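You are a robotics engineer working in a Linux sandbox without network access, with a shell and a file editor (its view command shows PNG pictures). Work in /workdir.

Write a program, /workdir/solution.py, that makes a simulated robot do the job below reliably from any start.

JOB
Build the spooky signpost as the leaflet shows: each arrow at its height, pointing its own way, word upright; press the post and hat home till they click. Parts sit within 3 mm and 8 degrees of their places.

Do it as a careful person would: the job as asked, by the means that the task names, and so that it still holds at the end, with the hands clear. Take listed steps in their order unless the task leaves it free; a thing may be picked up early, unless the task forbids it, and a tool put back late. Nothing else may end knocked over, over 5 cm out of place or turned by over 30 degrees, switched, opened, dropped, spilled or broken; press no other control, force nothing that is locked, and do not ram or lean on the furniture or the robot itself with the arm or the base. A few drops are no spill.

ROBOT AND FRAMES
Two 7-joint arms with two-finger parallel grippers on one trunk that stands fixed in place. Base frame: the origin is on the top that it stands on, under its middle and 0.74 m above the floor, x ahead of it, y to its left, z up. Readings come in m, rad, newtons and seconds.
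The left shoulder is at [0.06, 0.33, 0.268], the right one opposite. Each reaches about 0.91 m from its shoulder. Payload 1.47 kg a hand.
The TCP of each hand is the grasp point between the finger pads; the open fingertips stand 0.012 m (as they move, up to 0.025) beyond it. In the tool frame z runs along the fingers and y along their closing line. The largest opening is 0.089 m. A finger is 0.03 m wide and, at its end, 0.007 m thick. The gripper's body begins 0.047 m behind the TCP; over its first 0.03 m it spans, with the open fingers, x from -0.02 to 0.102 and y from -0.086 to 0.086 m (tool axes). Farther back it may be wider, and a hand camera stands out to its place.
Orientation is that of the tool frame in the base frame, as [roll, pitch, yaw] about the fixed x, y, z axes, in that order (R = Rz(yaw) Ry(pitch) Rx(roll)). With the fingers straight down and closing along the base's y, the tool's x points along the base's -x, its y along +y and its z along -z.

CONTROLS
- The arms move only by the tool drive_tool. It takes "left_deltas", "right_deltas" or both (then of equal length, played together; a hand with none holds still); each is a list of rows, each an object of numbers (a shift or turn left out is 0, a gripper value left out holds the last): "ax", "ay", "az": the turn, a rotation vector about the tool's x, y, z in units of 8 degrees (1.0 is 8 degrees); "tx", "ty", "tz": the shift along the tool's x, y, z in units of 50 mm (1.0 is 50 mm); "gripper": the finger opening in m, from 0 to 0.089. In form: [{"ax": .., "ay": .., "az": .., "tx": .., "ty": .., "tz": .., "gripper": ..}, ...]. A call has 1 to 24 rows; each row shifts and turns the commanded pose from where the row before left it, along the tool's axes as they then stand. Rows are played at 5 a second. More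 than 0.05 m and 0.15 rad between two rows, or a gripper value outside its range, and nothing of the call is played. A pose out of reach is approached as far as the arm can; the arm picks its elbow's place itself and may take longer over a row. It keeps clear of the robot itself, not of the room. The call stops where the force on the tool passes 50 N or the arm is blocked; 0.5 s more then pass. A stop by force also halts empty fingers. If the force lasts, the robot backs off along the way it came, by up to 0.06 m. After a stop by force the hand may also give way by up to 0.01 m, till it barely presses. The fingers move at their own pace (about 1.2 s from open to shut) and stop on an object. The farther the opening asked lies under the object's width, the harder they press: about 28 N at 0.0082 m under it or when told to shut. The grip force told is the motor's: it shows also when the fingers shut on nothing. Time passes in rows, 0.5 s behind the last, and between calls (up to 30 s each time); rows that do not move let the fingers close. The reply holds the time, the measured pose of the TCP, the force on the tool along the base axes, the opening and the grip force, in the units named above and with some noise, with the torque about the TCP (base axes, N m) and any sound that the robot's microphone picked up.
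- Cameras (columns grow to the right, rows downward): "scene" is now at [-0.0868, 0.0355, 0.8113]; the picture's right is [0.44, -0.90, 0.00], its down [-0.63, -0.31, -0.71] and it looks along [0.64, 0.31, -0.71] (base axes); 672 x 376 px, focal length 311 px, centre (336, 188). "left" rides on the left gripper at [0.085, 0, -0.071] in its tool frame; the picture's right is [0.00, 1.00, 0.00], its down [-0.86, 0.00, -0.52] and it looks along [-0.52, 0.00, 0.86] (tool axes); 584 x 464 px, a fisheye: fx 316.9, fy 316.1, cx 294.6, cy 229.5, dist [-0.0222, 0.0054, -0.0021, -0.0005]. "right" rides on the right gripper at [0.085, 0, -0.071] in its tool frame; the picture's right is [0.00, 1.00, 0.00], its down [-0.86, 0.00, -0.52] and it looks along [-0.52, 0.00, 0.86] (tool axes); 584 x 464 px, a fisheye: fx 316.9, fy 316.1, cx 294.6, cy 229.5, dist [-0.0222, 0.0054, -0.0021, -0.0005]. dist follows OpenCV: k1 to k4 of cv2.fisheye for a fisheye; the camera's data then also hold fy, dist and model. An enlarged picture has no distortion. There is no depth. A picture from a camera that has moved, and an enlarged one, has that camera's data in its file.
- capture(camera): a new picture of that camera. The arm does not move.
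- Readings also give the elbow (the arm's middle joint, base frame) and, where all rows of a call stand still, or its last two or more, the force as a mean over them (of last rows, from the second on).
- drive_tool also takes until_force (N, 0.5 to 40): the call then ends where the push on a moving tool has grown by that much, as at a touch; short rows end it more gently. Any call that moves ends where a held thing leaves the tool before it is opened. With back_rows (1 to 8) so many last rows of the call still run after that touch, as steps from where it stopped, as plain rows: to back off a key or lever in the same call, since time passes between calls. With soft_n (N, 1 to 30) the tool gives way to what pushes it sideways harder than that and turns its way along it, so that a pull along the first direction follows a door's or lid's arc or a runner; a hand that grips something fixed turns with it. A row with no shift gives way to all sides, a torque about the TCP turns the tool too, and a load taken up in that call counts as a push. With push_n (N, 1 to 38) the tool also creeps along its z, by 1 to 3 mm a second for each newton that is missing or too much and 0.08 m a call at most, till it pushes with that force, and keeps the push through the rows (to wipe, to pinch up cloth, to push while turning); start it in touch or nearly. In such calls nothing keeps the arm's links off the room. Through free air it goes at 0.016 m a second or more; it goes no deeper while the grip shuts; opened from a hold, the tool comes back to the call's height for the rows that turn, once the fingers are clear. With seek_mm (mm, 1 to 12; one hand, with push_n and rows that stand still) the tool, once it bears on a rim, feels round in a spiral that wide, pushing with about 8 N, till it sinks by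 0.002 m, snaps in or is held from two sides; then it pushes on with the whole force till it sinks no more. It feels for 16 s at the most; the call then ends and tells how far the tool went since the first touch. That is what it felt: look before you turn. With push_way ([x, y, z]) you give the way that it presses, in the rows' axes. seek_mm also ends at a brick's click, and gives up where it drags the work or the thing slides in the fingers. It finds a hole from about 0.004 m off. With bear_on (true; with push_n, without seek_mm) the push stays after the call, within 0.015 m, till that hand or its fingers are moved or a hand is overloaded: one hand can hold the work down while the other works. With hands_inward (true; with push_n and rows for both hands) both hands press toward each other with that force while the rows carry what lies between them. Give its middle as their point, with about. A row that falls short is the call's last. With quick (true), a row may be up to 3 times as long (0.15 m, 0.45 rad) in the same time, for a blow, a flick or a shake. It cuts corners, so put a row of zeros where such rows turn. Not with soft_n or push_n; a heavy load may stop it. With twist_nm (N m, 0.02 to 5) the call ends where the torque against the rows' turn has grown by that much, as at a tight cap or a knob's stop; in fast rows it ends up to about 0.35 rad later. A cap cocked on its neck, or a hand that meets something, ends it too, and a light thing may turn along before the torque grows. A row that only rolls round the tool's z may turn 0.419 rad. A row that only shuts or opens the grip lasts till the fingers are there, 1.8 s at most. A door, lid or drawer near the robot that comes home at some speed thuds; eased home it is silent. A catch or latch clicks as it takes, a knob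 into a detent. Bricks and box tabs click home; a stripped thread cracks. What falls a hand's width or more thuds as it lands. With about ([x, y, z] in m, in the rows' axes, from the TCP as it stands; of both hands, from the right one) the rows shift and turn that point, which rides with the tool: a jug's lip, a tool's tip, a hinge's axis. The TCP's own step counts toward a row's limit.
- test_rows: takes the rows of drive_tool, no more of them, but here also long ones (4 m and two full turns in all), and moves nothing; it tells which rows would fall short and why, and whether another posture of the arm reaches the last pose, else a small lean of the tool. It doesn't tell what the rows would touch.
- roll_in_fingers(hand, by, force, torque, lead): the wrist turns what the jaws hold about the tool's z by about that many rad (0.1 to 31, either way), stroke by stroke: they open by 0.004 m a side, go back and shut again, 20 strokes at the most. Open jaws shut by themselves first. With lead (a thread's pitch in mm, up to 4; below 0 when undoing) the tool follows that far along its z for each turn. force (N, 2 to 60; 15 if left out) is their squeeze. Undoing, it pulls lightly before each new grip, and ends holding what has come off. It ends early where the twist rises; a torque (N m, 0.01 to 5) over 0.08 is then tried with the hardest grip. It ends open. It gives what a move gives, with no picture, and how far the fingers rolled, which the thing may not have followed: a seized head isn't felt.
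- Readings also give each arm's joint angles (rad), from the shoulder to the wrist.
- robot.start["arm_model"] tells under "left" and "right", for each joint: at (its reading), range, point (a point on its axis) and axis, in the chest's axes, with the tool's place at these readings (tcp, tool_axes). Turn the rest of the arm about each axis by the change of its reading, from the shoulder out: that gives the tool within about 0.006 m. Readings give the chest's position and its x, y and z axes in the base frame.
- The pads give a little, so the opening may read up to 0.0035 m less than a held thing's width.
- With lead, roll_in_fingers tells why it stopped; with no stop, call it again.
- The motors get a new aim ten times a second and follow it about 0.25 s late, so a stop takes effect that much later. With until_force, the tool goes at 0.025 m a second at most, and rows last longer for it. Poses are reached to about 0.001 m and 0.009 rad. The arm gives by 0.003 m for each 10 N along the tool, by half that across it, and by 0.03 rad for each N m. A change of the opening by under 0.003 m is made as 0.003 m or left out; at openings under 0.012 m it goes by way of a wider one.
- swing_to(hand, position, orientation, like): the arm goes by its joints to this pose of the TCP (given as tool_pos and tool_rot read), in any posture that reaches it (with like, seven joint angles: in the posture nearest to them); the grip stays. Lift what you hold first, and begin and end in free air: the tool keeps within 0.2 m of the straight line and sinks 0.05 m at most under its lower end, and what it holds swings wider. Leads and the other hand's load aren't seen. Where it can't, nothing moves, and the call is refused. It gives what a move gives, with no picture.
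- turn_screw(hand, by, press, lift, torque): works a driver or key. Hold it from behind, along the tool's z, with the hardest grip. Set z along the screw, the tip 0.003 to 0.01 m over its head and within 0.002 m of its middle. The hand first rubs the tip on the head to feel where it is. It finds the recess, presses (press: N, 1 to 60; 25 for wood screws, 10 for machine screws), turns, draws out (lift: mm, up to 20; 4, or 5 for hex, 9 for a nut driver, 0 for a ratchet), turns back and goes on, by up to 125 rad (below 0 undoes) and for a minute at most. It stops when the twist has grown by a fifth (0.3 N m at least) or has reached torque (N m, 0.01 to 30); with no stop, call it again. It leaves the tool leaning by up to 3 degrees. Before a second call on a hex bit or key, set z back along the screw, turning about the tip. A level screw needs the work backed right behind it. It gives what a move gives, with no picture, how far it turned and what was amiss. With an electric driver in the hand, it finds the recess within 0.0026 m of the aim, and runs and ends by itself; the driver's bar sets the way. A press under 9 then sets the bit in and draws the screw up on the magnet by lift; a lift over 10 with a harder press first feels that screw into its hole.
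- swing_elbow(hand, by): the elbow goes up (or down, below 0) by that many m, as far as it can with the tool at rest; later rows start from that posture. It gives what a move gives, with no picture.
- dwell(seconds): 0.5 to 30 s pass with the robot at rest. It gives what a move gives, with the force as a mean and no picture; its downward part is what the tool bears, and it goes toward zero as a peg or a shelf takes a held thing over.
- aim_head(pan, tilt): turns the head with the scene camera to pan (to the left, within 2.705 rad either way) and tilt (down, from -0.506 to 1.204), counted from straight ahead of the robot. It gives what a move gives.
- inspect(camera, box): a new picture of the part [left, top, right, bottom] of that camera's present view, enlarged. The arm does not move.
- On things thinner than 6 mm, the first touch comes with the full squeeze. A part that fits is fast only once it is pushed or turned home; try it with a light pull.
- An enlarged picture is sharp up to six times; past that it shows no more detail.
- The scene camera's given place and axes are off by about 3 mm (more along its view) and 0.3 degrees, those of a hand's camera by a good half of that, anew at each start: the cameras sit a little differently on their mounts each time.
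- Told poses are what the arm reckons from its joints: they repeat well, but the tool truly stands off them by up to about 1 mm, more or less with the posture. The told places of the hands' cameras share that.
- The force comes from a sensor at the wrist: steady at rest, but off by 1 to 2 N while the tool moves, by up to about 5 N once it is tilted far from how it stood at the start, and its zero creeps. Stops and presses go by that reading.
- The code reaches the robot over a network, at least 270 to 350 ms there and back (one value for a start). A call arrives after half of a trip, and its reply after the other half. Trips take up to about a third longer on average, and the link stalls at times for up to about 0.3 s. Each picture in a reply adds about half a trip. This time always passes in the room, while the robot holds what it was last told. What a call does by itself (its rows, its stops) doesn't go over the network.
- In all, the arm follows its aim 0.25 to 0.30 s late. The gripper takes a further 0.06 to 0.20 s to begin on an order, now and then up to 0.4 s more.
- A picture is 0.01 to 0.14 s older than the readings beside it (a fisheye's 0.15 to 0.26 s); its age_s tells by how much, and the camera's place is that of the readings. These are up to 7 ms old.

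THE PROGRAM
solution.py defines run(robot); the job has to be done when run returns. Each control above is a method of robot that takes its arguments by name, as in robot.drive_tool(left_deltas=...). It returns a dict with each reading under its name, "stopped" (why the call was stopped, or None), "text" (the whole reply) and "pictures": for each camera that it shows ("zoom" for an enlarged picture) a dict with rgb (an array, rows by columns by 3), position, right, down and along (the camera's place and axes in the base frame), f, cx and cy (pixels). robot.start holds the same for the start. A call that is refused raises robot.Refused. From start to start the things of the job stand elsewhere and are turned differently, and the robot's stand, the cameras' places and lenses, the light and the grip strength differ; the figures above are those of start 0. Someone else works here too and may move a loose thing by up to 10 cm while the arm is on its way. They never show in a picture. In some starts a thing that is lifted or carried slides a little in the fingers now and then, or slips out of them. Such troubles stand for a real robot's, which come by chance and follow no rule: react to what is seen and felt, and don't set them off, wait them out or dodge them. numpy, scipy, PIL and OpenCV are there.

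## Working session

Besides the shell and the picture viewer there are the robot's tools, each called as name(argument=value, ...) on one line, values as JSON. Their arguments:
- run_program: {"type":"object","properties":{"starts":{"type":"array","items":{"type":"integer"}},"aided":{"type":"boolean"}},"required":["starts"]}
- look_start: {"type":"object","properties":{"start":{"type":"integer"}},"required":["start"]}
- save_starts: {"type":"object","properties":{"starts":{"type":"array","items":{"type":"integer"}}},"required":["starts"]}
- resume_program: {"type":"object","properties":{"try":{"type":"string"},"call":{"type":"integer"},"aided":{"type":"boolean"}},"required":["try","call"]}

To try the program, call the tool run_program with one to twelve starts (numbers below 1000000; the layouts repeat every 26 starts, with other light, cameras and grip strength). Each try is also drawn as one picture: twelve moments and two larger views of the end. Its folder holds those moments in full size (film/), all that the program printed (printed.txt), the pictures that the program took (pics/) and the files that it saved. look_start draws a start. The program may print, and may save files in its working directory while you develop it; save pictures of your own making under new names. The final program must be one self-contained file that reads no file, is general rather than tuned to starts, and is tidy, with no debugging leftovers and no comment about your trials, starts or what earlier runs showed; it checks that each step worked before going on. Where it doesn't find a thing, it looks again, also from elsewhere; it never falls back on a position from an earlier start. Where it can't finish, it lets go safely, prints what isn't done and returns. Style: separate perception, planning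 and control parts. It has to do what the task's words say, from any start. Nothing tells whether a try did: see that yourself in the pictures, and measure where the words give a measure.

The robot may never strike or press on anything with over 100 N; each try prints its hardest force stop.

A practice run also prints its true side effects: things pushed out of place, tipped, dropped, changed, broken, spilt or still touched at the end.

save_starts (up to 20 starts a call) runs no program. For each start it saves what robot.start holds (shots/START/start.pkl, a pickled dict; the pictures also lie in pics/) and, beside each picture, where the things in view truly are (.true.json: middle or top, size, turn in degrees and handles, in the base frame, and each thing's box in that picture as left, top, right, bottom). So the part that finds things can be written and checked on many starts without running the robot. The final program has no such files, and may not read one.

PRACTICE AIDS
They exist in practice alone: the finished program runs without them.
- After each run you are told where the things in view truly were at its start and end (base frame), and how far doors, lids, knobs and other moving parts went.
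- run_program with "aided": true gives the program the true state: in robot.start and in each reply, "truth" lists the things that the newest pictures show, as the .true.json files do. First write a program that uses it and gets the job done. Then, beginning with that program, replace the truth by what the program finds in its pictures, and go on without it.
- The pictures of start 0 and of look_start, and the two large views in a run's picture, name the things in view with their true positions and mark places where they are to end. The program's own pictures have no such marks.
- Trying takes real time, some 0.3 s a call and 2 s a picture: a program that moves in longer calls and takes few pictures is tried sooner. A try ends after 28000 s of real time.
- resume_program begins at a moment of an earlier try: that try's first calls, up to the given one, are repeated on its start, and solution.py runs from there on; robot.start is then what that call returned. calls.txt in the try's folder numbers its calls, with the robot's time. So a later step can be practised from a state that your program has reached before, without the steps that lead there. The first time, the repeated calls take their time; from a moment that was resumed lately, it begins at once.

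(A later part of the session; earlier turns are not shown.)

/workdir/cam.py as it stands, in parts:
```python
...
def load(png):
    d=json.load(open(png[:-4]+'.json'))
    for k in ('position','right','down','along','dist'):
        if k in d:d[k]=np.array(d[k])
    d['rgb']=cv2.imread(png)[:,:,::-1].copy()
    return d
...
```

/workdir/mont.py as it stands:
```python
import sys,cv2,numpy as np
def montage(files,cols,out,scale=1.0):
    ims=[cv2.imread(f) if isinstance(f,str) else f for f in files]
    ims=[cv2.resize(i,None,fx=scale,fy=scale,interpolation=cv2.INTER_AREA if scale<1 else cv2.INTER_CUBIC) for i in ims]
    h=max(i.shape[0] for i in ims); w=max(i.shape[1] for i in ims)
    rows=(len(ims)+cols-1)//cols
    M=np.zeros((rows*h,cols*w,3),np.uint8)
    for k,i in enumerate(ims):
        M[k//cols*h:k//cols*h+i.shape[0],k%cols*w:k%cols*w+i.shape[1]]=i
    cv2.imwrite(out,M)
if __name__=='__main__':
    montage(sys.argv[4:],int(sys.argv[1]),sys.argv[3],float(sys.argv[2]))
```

View /workdir/v/a.png

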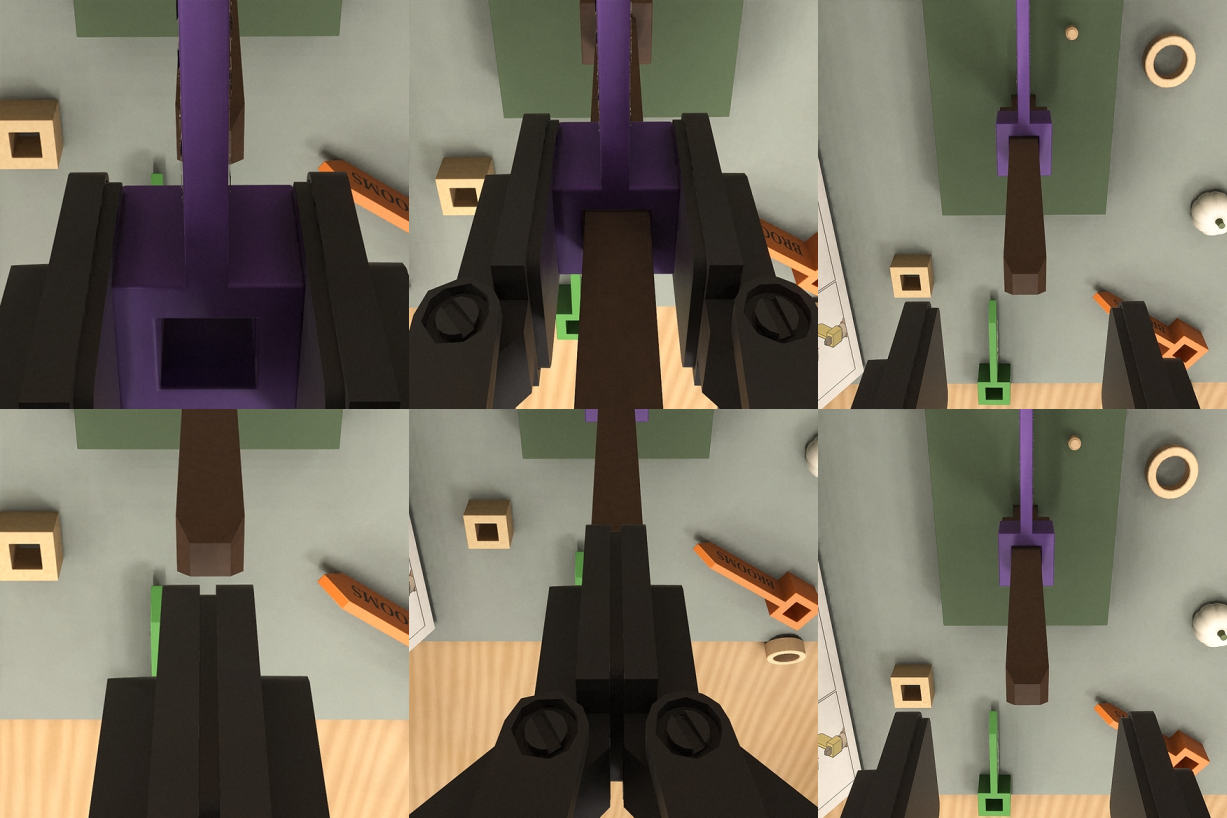

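```bash
cd /workdir
mkdir -p src; cat > src/10_head.py <<'E'
"""Builds the spooky signpost with the left arm.

Parts of this file:
  geometry     poses and shapes
  the kit      the parts' dimensions and the leaflet's steps
  perception   finds parts in the hand camera's pictures and fits their shapes to the edges
  planning     reach, clearances, grips and paths
  control      moves, guarded moves and the gripper
  the job      fetches, fits and checks one part after the other

Poses are 4 x 4 matrices in the base frame and lengths are metres, but shapes are written in millimetres.
"""
import itertools
import math
from dataclasses import dataclass, field

import cv2
import numpy as np
from scipy.spatial.transform import Rotation

MM = 0.001
DEG = math.pi / 180
X, Y, Z = np.eye(3)


# ======================================================================================== geometry

def pose(position=(0, 0, 0), turn=(0, 0, 0)):
    """The pose with this position and this rotation vector."""
    result = np.eye(4)
    result[:3, :3] = Rotation.from_rotvec(turn).as_matrix()
    result[:3, 3] = position
    return result


def frame(position, x_axis, z_axis):
    """The pose with this z axis and with its x axis as near as may be to the given one."""
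    z_axis = unit(z_axis)
    y_axis = unit(np.cross(z_axis, x_axis))
    result = np.eye(4)
    result[:3] = np.column_stack([np.cross(y_axis, z_axis), y_axis, z_axis, position])
    return result


def unit(vectors):
    vectors = np.asarray(vectors, float)
    return vectors / (np.linalg.norm(vectors, axis=-1, keepdims=True) + 1e-12)


def inverse(a):
    result = np.eye(4)
    result[:3, :3] = a[:3, :3].T
    result[:3, 3] = -a[:3, :3].T @ a[:3, 3]
    return result


def apply(a, points):
    return np.asarray(points) @ a[:3, :3].T + a[:3, 3]


def shifted(a, shift):
    result = a.copy()
    result[:3, 3] += shift
    return result


def turned(a, turn, pivot):
    """The pose turned by a rotation vector about a point, both given in the outer frame."""
    return pose(pivot, turn) @ shifted(a, -np.asarray(pivot))


def turn_between(a, b):
    """The rotation vector, in the axes of a, that leads from a to b."""
    return Rotation.from_matrix(a[:3, :3].T @ b[:3, :3]).as_rotvec()


def swing(a, b):
    """The shortest rotation vector that takes direction a to direction b."""
    return unit(np.cross(a, b)) * angle(a, b)


def angle(a, b):
    return math.acos(np.clip(unit(a) @ unit(b), -1, 1))


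def distance(a, b):
    return float(np.linalg.norm(a[:3, 3] - b[:3, 3]))


def wrap(turn):
    return (turn + math.pi) % (2 * math.pi) - math.pi


def boxy(*sections, at=(0, 0)):
    """A skin through rectangles, each given as (half length, half width, height)."""
    corners = ((1, 1), (-1, 1), (-1, -1), (1, -1))
    return np.array([[(at[0] + i * a, at[1] + j * b, z) for i, j in corners] for a, b, z in sections], float)


def square(*profile, at=(0, 0)):
    """A skin through squares, each given as (half side, height)."""
    return boxy(*[(half, half, z) for half, z in profile], at=at)


def rounded(*profile, at=(0, 0), sides=32):
    """A skin through circles, each given as (radius, height)."""
    turns = np.arange(sides) * 2 * math.pi / sides
    return np.array([np.column_stack([at[0] + r * np.cos(turns), at[1] + r * np.sin(turns), np.full(sides, z)])
                     for r, z in profile])


def plate(corners, half_thickness):
    """The skin of an upright plate with these (x, z) corners, listed clockwise."""
    corners = np.array(corners, float)
    middle = np.tile(corners.mean(0), (len(corners), 1))
    layers = ((middle, -1), (corners, -1), (corners, 1), (middle, 1))
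    return np.array([[(x, side * half_thickness, z) for x, z in layer] for layer, side in layers])


class Shape:
    """A solid made of skins, with points along its edges (for vision) and on its faces (for clearances).

    A skin runs from the bottom outward, upward and inward; where it ends as it began, it is a ring.
    """

    def __init__(self, *skins, edge_step=0.8, face_step=3.0):
        quads, normals, edges = [], [], []
        for skin in skins:
            ahead = np.roll(skin, -1, 1)
            quad = np.stack([skin[:-1], ahead[:-1], ahead[1:], skin[1:]], 2)
            normal = unit(np.cross(quad[:, :, 2] - quad[:, :, 0], quad[:, :, 3] - quad[:, :, 1]))
            for i, j in np.ndindex(normal.shape[:2]):
                edges.append((skin[i, j], skin[i + 1, j], normal[i, j], normal[i, j - 1]))
                if i > 0 or np.allclose(skin[0], skin[-1]):
                    edges.append((skin[i, j], ahead[i, j], normal[i, j], normal[i - 1, j]))
            quads.append(quad.reshape(-1, 4, 3))
            normals.append(normal.reshape(-1, 3))
        self.quads, self.normals = np.concatenate(quads) * MM, np.concatenate(normals)
        rows = []
        for a, b, left, right in edges:
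            if left @ right < 0.9999:
                count = max(1, round(np.linalg.norm(b - a) / edge_step))
                rows += [((a + (b - a) * (k + 0.5) / count) * MM, unit(b - a), left, right) for k in range(count)]
        self.edge_points, self.edge_ways, self.left_normals, self.right_normals = np.array(rows).transpose(1, 0, 2)
        self.creased = np.sum(self.left_normals * self.right_normals, 1) < math.cos(50 * DEG)
        self.cloud, self.cloud_normals = self._cover(face_step * MM)
        self.low, self.high = self.cloud.min(0), self.cloud.max(0)
        self.middle = (self.low + self.high) / 2

    def _cover(self, step):
        points, normals = [], []
        for (a, b, c, d), normal in zip(self.quads, self.normals):
            across = np.linspace(0, 1, 2 + int(max(np.linalg.norm(b - a), np.linalg.norm(c - d)) / step))
            along = np.linspace(0, 1, 2 + int(np.linalg.norm(d - a) / step))
            s, t = (grid.reshape(-1, 1) for grid in np.meshgrid(across, along))
            points.append((a + (b - a) * s) * (1 - t) + (d + (c - d) * s) * t)
            normals.append(np.tile(normal, (len(s), 1)))
        points, normals = np.concatenate(points), np.concatenate(normals)
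        _, kept = np.unique(np.round(points / (step / 2)), axis=0, return_index=True)
        return points[kept], normals[kept]
E
cat > src/20_kit.py <<'E'


# ========================================================================================= the kit

RING_SHAPE = None
E
cat > src/30_camera.py <<'E'


# ====================================================================================== perception

class Picture:
    """A picture with its camera's pose (x right, y down, z along the view) and the hand as it stood."""

    def __init__(self, rgb, camera, lens, tool=None, opening=0.0):
        self.rgb, self.camera, self.lens, self.tool, self.opening = rgb, camera, lens, tool, opening
        self._slopes, self._fields = None, {}

    @property
    def eye(self):
        return self.camera[:3, 3]

    def project(self, points):
        local = apply(inverse(self.camera), points)
        flat = local[..., :2] / np.maximum(local[..., 2:], 1e-4)
        if 'dist' in self.lens:
            radius = np.linalg.norm(flat, axis=-1, keepdims=True) + 1e-12
            off_axis = np.arctan(radius)
            flat = flat / radius * off_axis * np.polyval([*self.lens['dist'][::-1], 1], off_axis ** 2)
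        return flat * (self.lens['f'], self.lens.get('fy', self.lens['f'])) + (self.lens['cx'], self.lens['cy'])

    def on_plane(self, pixel, point, normal=Z):
        """Where the ray through a pixel of an undistorted picture meets a plane."""
        flat = (np.asarray(pixel, float) - (self.lens['cx'], self.lens['cy'])) / self.lens['f']
        ray = self.camera[:3, :3] @ (*flat, 1)
        return self.eye + ray * ((point - self.eye) @ normal) / (ray @ normal)

    def scale(self, point):
        """Pixels to the metre at a point."""
        return self.lens['f'] / max(apply(inverse(self.camera), point)[2], 0.02)

    def inside(self, pixels, border=3):
        height, width = self.rgb.shape[:2]
        return np.all((pixels >= border) & (pixels < (width - border, height - border)), -1)

    def slopes(self):
        """Each colour's slope to the right and downward, in units of the picture's grain."""
        if self._slopes is None:
            tone = cv2.GaussianBlur(np.sqrt(self.rgb.astype(np.float32) + 6), (0, 0), 1.1)
            right, down = cv2.Sobel(tone, -1, 1, 0) / 8, cv2.Sobel(tone, -1, 0, 1) / 8
            size = np.sqrt(np.sum(right ** 2 + down ** 2, 2))
            grain = max(np.percentile(size[size > 0], 35), 0.012)
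            self._slopes = right / grain, down / grain
        return self._slopes

    def edge_field(self, blur):
        """Strength times cosine and sine of twice the edges' direction, spread over so many pixels."""
        blur = max(1, round(blur))
        if blur not in self._fields:
            right, down = self.slopes()
            xx, yy, xy = np.sum(right * right, 2), np.sum(down * down, 2), np.sum(right * down, 2)
            weight = 1 / (xx + yy + 36)
            self._fields[blur] = [cv2.GaussianBlur(part * weight, (0, 0), blur) for part in (xx - yy, 2 * xy)]
        return self._fields[blur]


@dataclass
class Fit:
    """A part's pose as fitted, with the share of its edges that the pictures confirm."""
    pose: np.ndarray
    score: float = 0.0


def sample(image, pixels):
    pixels = np.asarray(pixels, np.float32)
    return cv2.remap(image, pixels[..., 0], pixels[..., 1], cv2.INTER_LINEAR, borderMode=cv2.BORDER_REPLICATE)


def behind_shape(points, eye, shape, place):
    """Which points the shape hides from the eye."""
    back = inverse(place)
    points, eye = apply(back, points), apply(back, eye)
    quads = shape.quads[np.sum(shape.normals * (eye - shape.quads[:, 0]), 1) > 0] - eye
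    normals = np.cross(quads[:, 2] - quads[:, 0], quads[:, 3] - quads[:, 1])
    fences = np.cross(quads, np.roll(quads, -1, 1))
    rays = points - eye
    within = np.all((rays @ fences.reshape(-1, 3).T).reshape(len(rays), -1, 4) <= 1e-14, 2)
    share = np.sum(normals * quads[:, 0], 1) / np.minimum(rays @ normals.T, -1e-15)
    return np.any(within & (share < 1 - 0.4 * MM / np.linalg.norm(rays, axis=1, keepdims=True)), 1)


def behind_hand(points, picture):
    """Which points the fingers or the gripper's body hide."""
    if picture.tool is None:
        return np.zeros(len(points), bool)
    back = inverse(picture.tool)
    eye = apply(back, picture.eye)
    rays = (apply(back, points) - eye)[:, None] + 1e-12
    boxes = hand_boxes(picture.opening)[:BOXES_IN_VIEW]
    first, second = (boxes[:, 0] - 0.6 * MM - eye) / rays, (boxes[:, 1] + 0.6 * MM - eye) / rays
    enter, leave = np.minimum(first, second).max(2), np.maximum(first, second).min(2)
    return np.any((enter < leave) & (enter > 0) & (enter < 1), 1)


def visible(points, picture, things):
    """Which points the picture shows, with the hand and these (shape, pose) things in the way."""
    shown = picture.inside(picture.project(points)) & ~behind_hand(points, picture)
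    for shape, place in things:
        if shown.any():
            shown[shown] = ~behind_shape(points[shown], picture.eye, shape, place)
    return shown


def outline(picture, shape, place, others=(), most=260):
    """Points (in the shape's frame) on the edges that the picture should show, their pixels and their normals."""
    toward = apply(inverse(place), picture.eye) - shape.edge_points
    left, right = np.sum(toward * shape.left_normals, 1) > 0, np.sum(toward * shape.right_normals, 1) > 0
    chosen = np.flatnonzero((left != right) | (left & right & shape.creased))
    chosen = chosen[picture.inside(picture.project(apply(place, shape.edge_points[chosen])))]
    if len(chosen) > most:
        chosen = chosen[np.linspace(0, len(chosen) - 1, most).astype(int)]
    chosen = chosen[visible(apply(place, shape.edge_points[chosen]), picture, [(shape, place), *others])]
    points = shape.edge_points[chosen]
    pixels = picture.project(apply(place, points))
    way = picture.project(apply(place, points + shape.edge_ways[chosen] * MM)) - pixels
    clear = np.linalg.norm(way, axis=1) > 0.3 * MM * picture.scale(apply(place, shape.middle))
    return points[clear], pixels[clear], unit(way[clear, ::-1] * (1, -1))


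def find_edges(picture, pixels, normals, span):
    """For each pixel, how far along its normal the likeliest edge lies, and how clear (0 to 1) it is."""
    steps = np.arange(-math.ceil(span) - 1, math.ceil(span) + 1.1, 0.5 if span < 8 else 1.0)
    line = pixels[:, None] + steps[:, None] * normals[:, None]
    sideways = (normals[:, ::-1] * (1, -1))[:, None]
    right, down = (sum(sample(slope, line + k * sideways) for k in (-2, 0, 2)) / 3 for slope in picture.slopes())
    across = np.linalg.norm(right * normals[:, None, :1] + down * normals[:, None, 1:], axis=2)
    along = np.linalg.norm(right * sideways[..., :1] + down * sideways[..., 1:], axis=2)
    before, size, after = across[:, :-2], across[:, 1:-1], across[:, 2:]
    peaks = (size >= before) & (size > after) & (size > 1.5 * along[:, 1:-1])
    best = np.argmax(peaks * size ** 2 / (size ** 2 + 25) * size ** 0.25 * np.exp(-(steps[1:-1] / span) ** 2), 1)
    before, size, after, peak = (a[np.arange(len(best)), best] for a in (before, size, after, peaks))
    nudge = np.clip((before - after) / np.minimum(2 * (before - 2 * size + after), -1e-9), -0.5, 0.5)
    return steps[1:-1][best] + nudge * (steps[1] - steps[0]), peak * size ** 4 / (size ** 4 + 2.5 ** 4)


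def edge_terms(picture, shape, place, others, span):
    """A function of (part's pose, camera's pose) that gives the weighted misfits to the edges found."""
    points, pixels, normals = outline(picture, shape, place, others)
    if len(points) == 0:
        return lambda part, camera: np.zeros(0), np.zeros(0)
    offsets, clearness = find_edges(picture, pixels, normals, span)
    found = pixels + offsets[:, None] * normals

    def misfit(part, camera):
        return np.sum((picture.project(apply(picture.camera @ inverse(camera) @ part, points)) - found) * normals, 1)
    return misfit, clearness


def robust_step(misfit, weights, loose, centre, span):
    """The parameters that best cancel the misfits; outliers count little, and a prior draws them to centre."""
    count = len(loose)
    base = misfit(np.zeros(count))
    slopes = np.column_stack([(misfit(np.eye(count)[k] * 1e-5) - base) / 1e-5 for k in range(count)])
    prior, step = np.diag(1 / np.square(loose)), np.zeros(count)
    for width in (span, span / 2, span / 3, span / 4):
        left = base + slopes @ step
        width = max(width, 0.6)
        trust = weights / (1 + (left / width) ** 2) ** 2 / (2 * width) ** 2
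        step = np.linalg.solve(slopes.T @ (slopes * trust[:, None]) + prior, prior @ centre - slopes.T @ (base * trust))
    return step


def nudged(place, pivot, step):
    return shifted(turned(place, step[3:6], pivot), step[:3])


def agreement(pictures, shape, place, others=()):
    """The share of the shape's edges that the pictures show where they should be."""
    hits = []
    for picture in pictures:
        _, pixels, normals = outline(picture, shape, place, others)
        if len(pixels):
            allowed = max(1.2, shape.rough * picture.scale(apply(place, shape.middle)))
            offsets, clearness = find_edges(picture, pixels, normals, 1.5 * allowed)
            hits += list(clearness * np.exp(-(offsets / allowed) ** 4))
    return float(np.sum(hits) / max(len(hits), 30))


def refine(pictures, shape, place, loose, others=(), spans=(2.0, 1.4, 1.0, 0.6, 0.4, 0.3), anchor=None):
    """Moves a pose till the shape's edges lie on those in the pictures.

    loose tells how far it may stray from the anchor, along and about the base axes. Spans are in millimetres.
    """
    anchor = place if anchor is None else anchor
    for span in spans:
        pivot = apply(place, shape.middle)
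        pixels = max(2.0, max(span * MM, 1.5 * shape.rough) * pictures[-1].scale(pivot))
        terms = [edge_terms(picture, shape, place, others, pixels) for picture in pictures]
        centre = np.r_[apply(anchor, shape.middle) - pivot, place[:3, :3] @ turn_between(place, anchor)]

        def misfit(step):
            moved = nudged(place, pivot, step)
            return np.concatenate([term(moved, picture.camera) for (term, _), picture in zip(terms, pictures)])
        place = nudged(place, pivot, robust_step(misfit, np.concatenate([w for _, w in terms]), loose, centre, pixels))
    return Fit(place, agreement(pictures, shape, place, others))


def slide(picture, shape, place, reach, others=(), normal=Z):
    """Shifts a pose by up to reach, in the plane with this normal, to where its outline matches best."""
    _, pixels, normals = outline(picture, shape, place, others, most=120)
    if len(pixels) < 12:
        return Fit(place, -1.0)
    middle = apply(place, shape.middle)
    scale = picture.scale(middle)
    blur = max(1.0, 0.7 * MM * scale)
    stride = max(1, int(blur / 1.5))
    steps = np.arange(-int(reach * scale / stride), int(reach * scale / stride) + 1) * stride
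    shifts = np.stack(np.meshgrid(steps, steps), -1).reshape(-1, 2)
    cosine, sine = (sample(part, pixels[:, None] + shifts) for part in picture.edge_field(blur))
    match = ((normals[:, 0] ** 2 - normals[:, 1] ** 2) @ cosine + (2 * normals[:, 0] * normals[:, 1]) @ sine)
    best = np.argmax(match)
    moved = picture.on_plane(picture.project(middle) + shifts[best], middle, normal)
    return Fit(shifted(place, moved - middle), float(match[best] / max(len(pixels), 30)))


def locate(pictures, shape, guesses, reach, loose, others=(), normal=Z, tries=3):
    """The best fit that starts from one of the guessed poses, shifted by up to reach."""
    starts = sorted((slide(pictures[-1], shape, guess, reach, others, normal) for guess in guesses),
                    key=lambda fit: -fit.score)
    return max((refine(pictures, shape, start.pose, loose, others) for start in starts[:tries]),
               key=lambda fit: fit.score)
E
cat > src/20_kit.py <<'E'


# ========================================================================================= the kit

ARROW = Shape(square((6.5, 0), (12, 0), (12, 20), (6.5, 20), (6.5, 0)),
              plate([(11, 0), (11, 20), (68, 20), (80, 10.5), (80, 9.5), (68, 0)], 2.5))
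RING = Shape(rounded((8.9, 0), (13.5, 0), (13.5, 9.5), (13, 10), (9.4, 10), (8.9, 9.5), (8.9, 0)))
POST = Shape(square((0, 0), (6, 0), (6, 50), (11, 50), (11, 58), (6, 58), (6, 172), (3.5, 178), (0, 178)))
BASE = Shape(boxy((0, 0, 0), (66, 49, 0), (66, 49, 22), (6.4, 6.4, 22), (6.4, 6.4, 8), (0, 0, 8)),
             rounded((3.2, 22), (3.2, 28), (2, 29), (0, 29), at=(38, -24), sides=16), face_step=5)


def fingertip(opening):
    """How far the fingertips stand beyond the TCP."""
    return -30.3 * MM + math.sqrt((55 * MM) ** 2 - (opening / 2 - 8.5 * MM) ** 2)


BOXES_IN_VIEW = 9


def hand_boxes(opening):
    """The hand as boxes (low corner, high corner) in the tool frame; the camera sees the first BOXES_IN_VIEW."""
    y, tip = opening / 2 / MM, fingertip(opening) / MM
    finger = [((-16, y, tip - 40), (16, y + 7.5, tip)),
              ((-9, y + 7, tip - 45), (9, y + 14, tip - 9)),
              ((-14, y + 2, -52), (14, y + 18, tip - 40)),
              ((-9, y + 14, -82), (9, 56 + 0.72 * y, tip - 46))]
    mirrored = [((x0, -y1, z0), (x1, -y0, z1)) for (x0, y0, z0), (x1, y1, z1) in finger]
    body = [((-25, -53, -85), (30, 53, -48)), ((-33, -52, -148), (37, 52, -85)), ((-56, -17, -123), (-30, 17, -84)),
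            ((72, -15, -106), (109, 15, -66)), ((36, -6, -130), (80, 6, -90)), ((-39, -39, -180), (39, 54, -148))]
    return np.array(finger + mirrored + body) * MM
E
cat > build.sh <<'E'
#!/bin/bash
cd /workdir; cat src/*.py > sol.py; cp sol.py solution.py
if [ -n "$1" ]; then cat "$@" >> solution.py; fi
E
chmod +x build.sh; ./build.sh
cat > off.py <<'E'
from sol import *
import sol, json, cam as C
from mont import montage
np.set_printoptions(precision=2,suppress=True,linewidth=160)
def loadpic(png,fix=np.eye(4),hand=None):
    d=C.load(png);cam=frame(d['position'],d['right'],d['along'])
    return Picture(d['rgb'],cam@fix,{k:d[k] for k in('f','fy','cx','cy','dist') if k in d},*(hand or ()))
def draw(pic,things,gamma=0.7,others=()):
    im=(255*(pic.rgb[:,:,::-1]/255.)**gamma).astype(np.uint8).copy()
    for sh,pl in things:
        _,px,_=outline(pic,sh,pl,others,most=400)
        for p in px: cv2.circle(im,(int(round(p[0]*16)),int(round(p[1]*16))),12,(0,0,255),-1,cv2.LINE_AA,4)
    return im
def show(T,ref=np.eye(4)):
    A=inverse(ref)@T
    return '%s ypr %s'%(A[:3,3]*1000,Rotation.from_matrix(A[:3,:3]).as_euler('ZYX',degrees=True))
E
cat > dims.py <<'E'
from off import *
from scipy.optimize import least_squares
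import time
D='runs/007_start0/'
K=pose((.545,.42,0),(0,0,50*DEG))
Shape.rough=0.3*MM
mk={'arrow':(lambda p:Shape(square((p[0],0),(p[1],0),(p[1],p[2]),(p[0],p[2]),(p[0],0)),plate([(11,0),(11,p[2]),(p[3],p[2]),(p[4],p[2]/2+p[6]),(p[4],p[2]/2-p[6]),(p[3],0)],p[5]),face_step=20),[6.5,12,20,68,80,2.5,.5],(.116,-.074,.006),['arrow0','arrow1','arrow2']),
 'ring':(lambda p:Shape(rounded((p[0],0),(p[1],0),(p[1],p[2]-p[3]),(p[1]-p[3],p[2]),(p[0]+p[3],p[2]),(p[0],p[2]-p[3]),(p[0],0)),face_step=20),[8.9,13.5,10,.5],(.019,-.079,.006),['ring0','ring1','ring2']),
 'post':(lambda p:Shape(square((0,0),(p[0],0),(p[0],p[1]),(11,p[1]),(11,p[2]),(6,p[2]),(6,p[3]),(p[4],178),(0,178)),face_step=20),[6,50,58,172,3.5],(-.12,.075,.006),['posttop0','posttop1','post','postfoot']),
 'base':(lambda p:Shape(boxy((0,0,0),(66,49,0),(66,49,22),(p[0],p[0],22),(p[0],p[0],8),(0,0,8)),rounded((p[1],22),(p[1],p[2]),(p[3],29),(0,29),at=(p[4],p[5]),sides=16),face_step=20),[6.4,3.2,28,2,38,-24],(0,0,.006),['base0','base1','base2','post'])}
ims=[]
for n,(f,p,pos,names) in mk.items():
    pics=[loadpic(D+x+'.png') for x in names];sh=f(p);t=time.time()
    fits=[locate([pc],sh,[K@pose(pos)],.004,[.002]*3+[.05]*3) for pc in pics]
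    for x,ft,pc in zip(names,fits,pics): print(x,show(ft.pose,K),round(ft.score,2));ims.append(draw(pc,[(sh,ft.pose)]))
    print(time.time()-t)
montage(ims[:12],4,'v/a.png',0.8)
E
python3 dims.py
```

```text
arrow0 [116.08 -73.83   3.71] ypr [ 0.09 -0.65 -0.27] 0.83
arrow1 [116.56 -72.27   3.46] ypr [-0.17 -0.64  0.2 ] 0.91
arrow2 [114.16 -74.63   3.82] ypr [ 0.04 -0.14  0.22] 0.85
0.3255727291107178
ring0 [ 20.29 -77.89   5.49] ypr [-2.09 -0.61  0.38] 0.9
ring1 [ 20.13 -78.14   5.79] ypr [-0.52 -0.21  0.13] 0.99
ring2 [ 19.17 -79.49   5.78] ypr [-0.88  0.02  0.2 ] 0.97
0.2543487548828125
posttop0 [-118.4    76.26    6.69] ypr [-0.   -0.2   0.01] 0.88
posttop1 [-118.18   75.84    5.88] ypr [-0.11 -0.22  0.09] 0.87
post [-118.6    74.38    5.93] ypr [ 0.06 -0.22 -0.68] 0.87
postfoot [-118.74   75.79    5.5 ] ypr [ 0.01 -0.2  -0.15] 0.74
0.2778339385986328
base0 [1.26 0.13 4.14] ypr [-0.2  -0.46 -2.81] 0.93
base1 [1.08 1.44 5.41] ypr [ 0.09 -0.18  0.06] 0.96
base2 [-0.56  1.6   4.86] ypr [ 0.01 -0.17  0.26] 0.95
post [1.49 0.99 5.83] ypr [-0.08 -0.24  0.02] 0.99
0.29453420639038086
```

View /workdir/v/a.png

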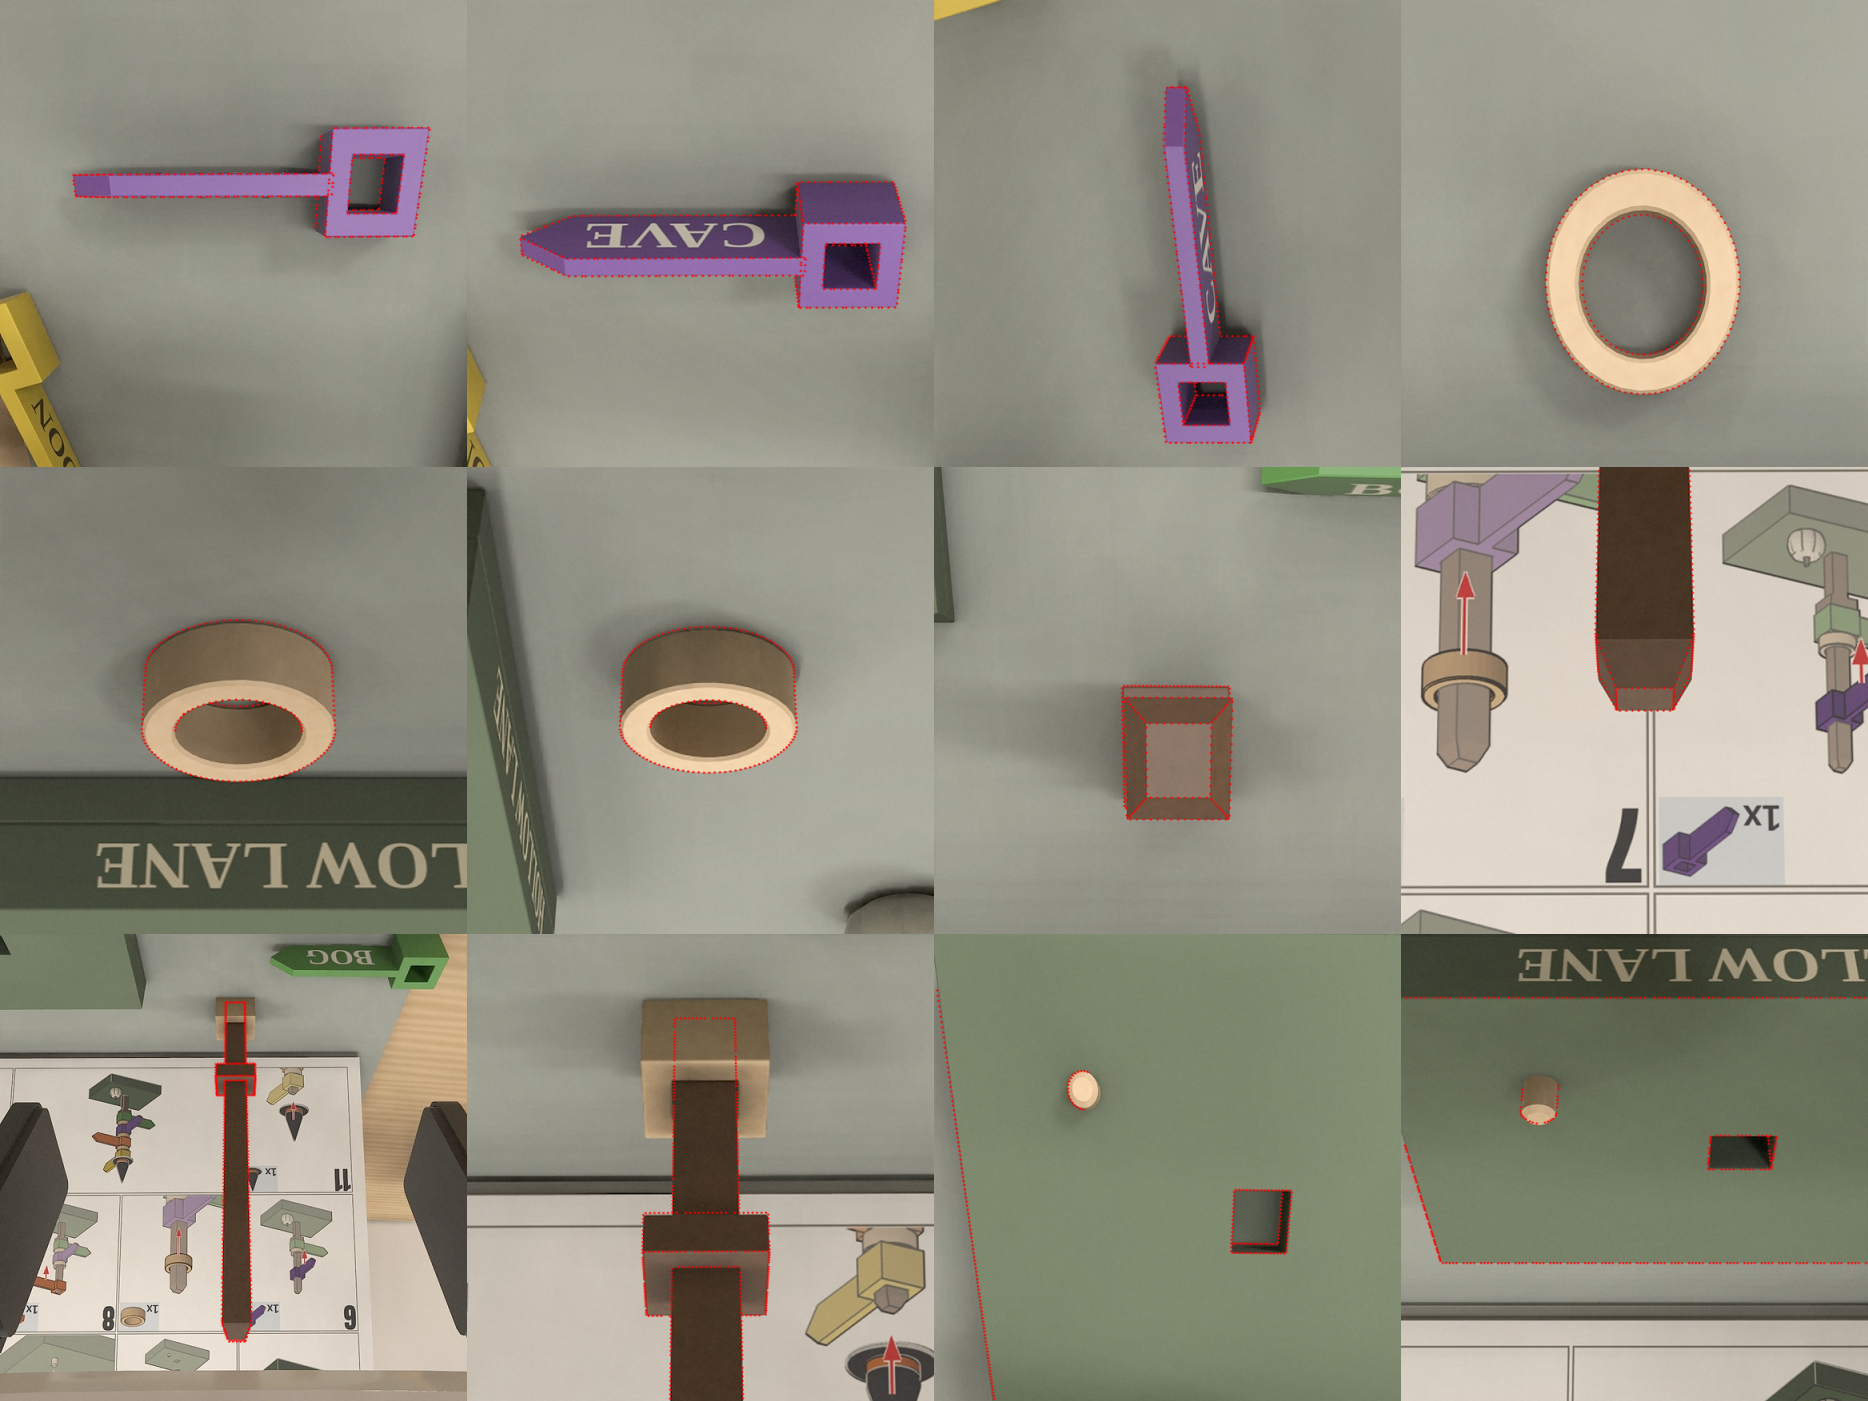

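```bash
cd /workdir && ls && cat build.sh && wc -l src/*
```

```text
build.sh
cam.py
dims.py
lib0.py
meas.py
mont.py
off.py
pics
runs
shots
sol.py
solution.py
src
start0
summ.py
summ.txt
v
#!/bin/bash
cd /workdir; cat src/*.py > sol.py; cp sol.py solution.py
if [ -n "$1" ]; then cat "$@" >> solution.py; fi
  160 src/10_head.py
   31 src/20_kit.py
  224 src/30_camera.py
  415 total
```

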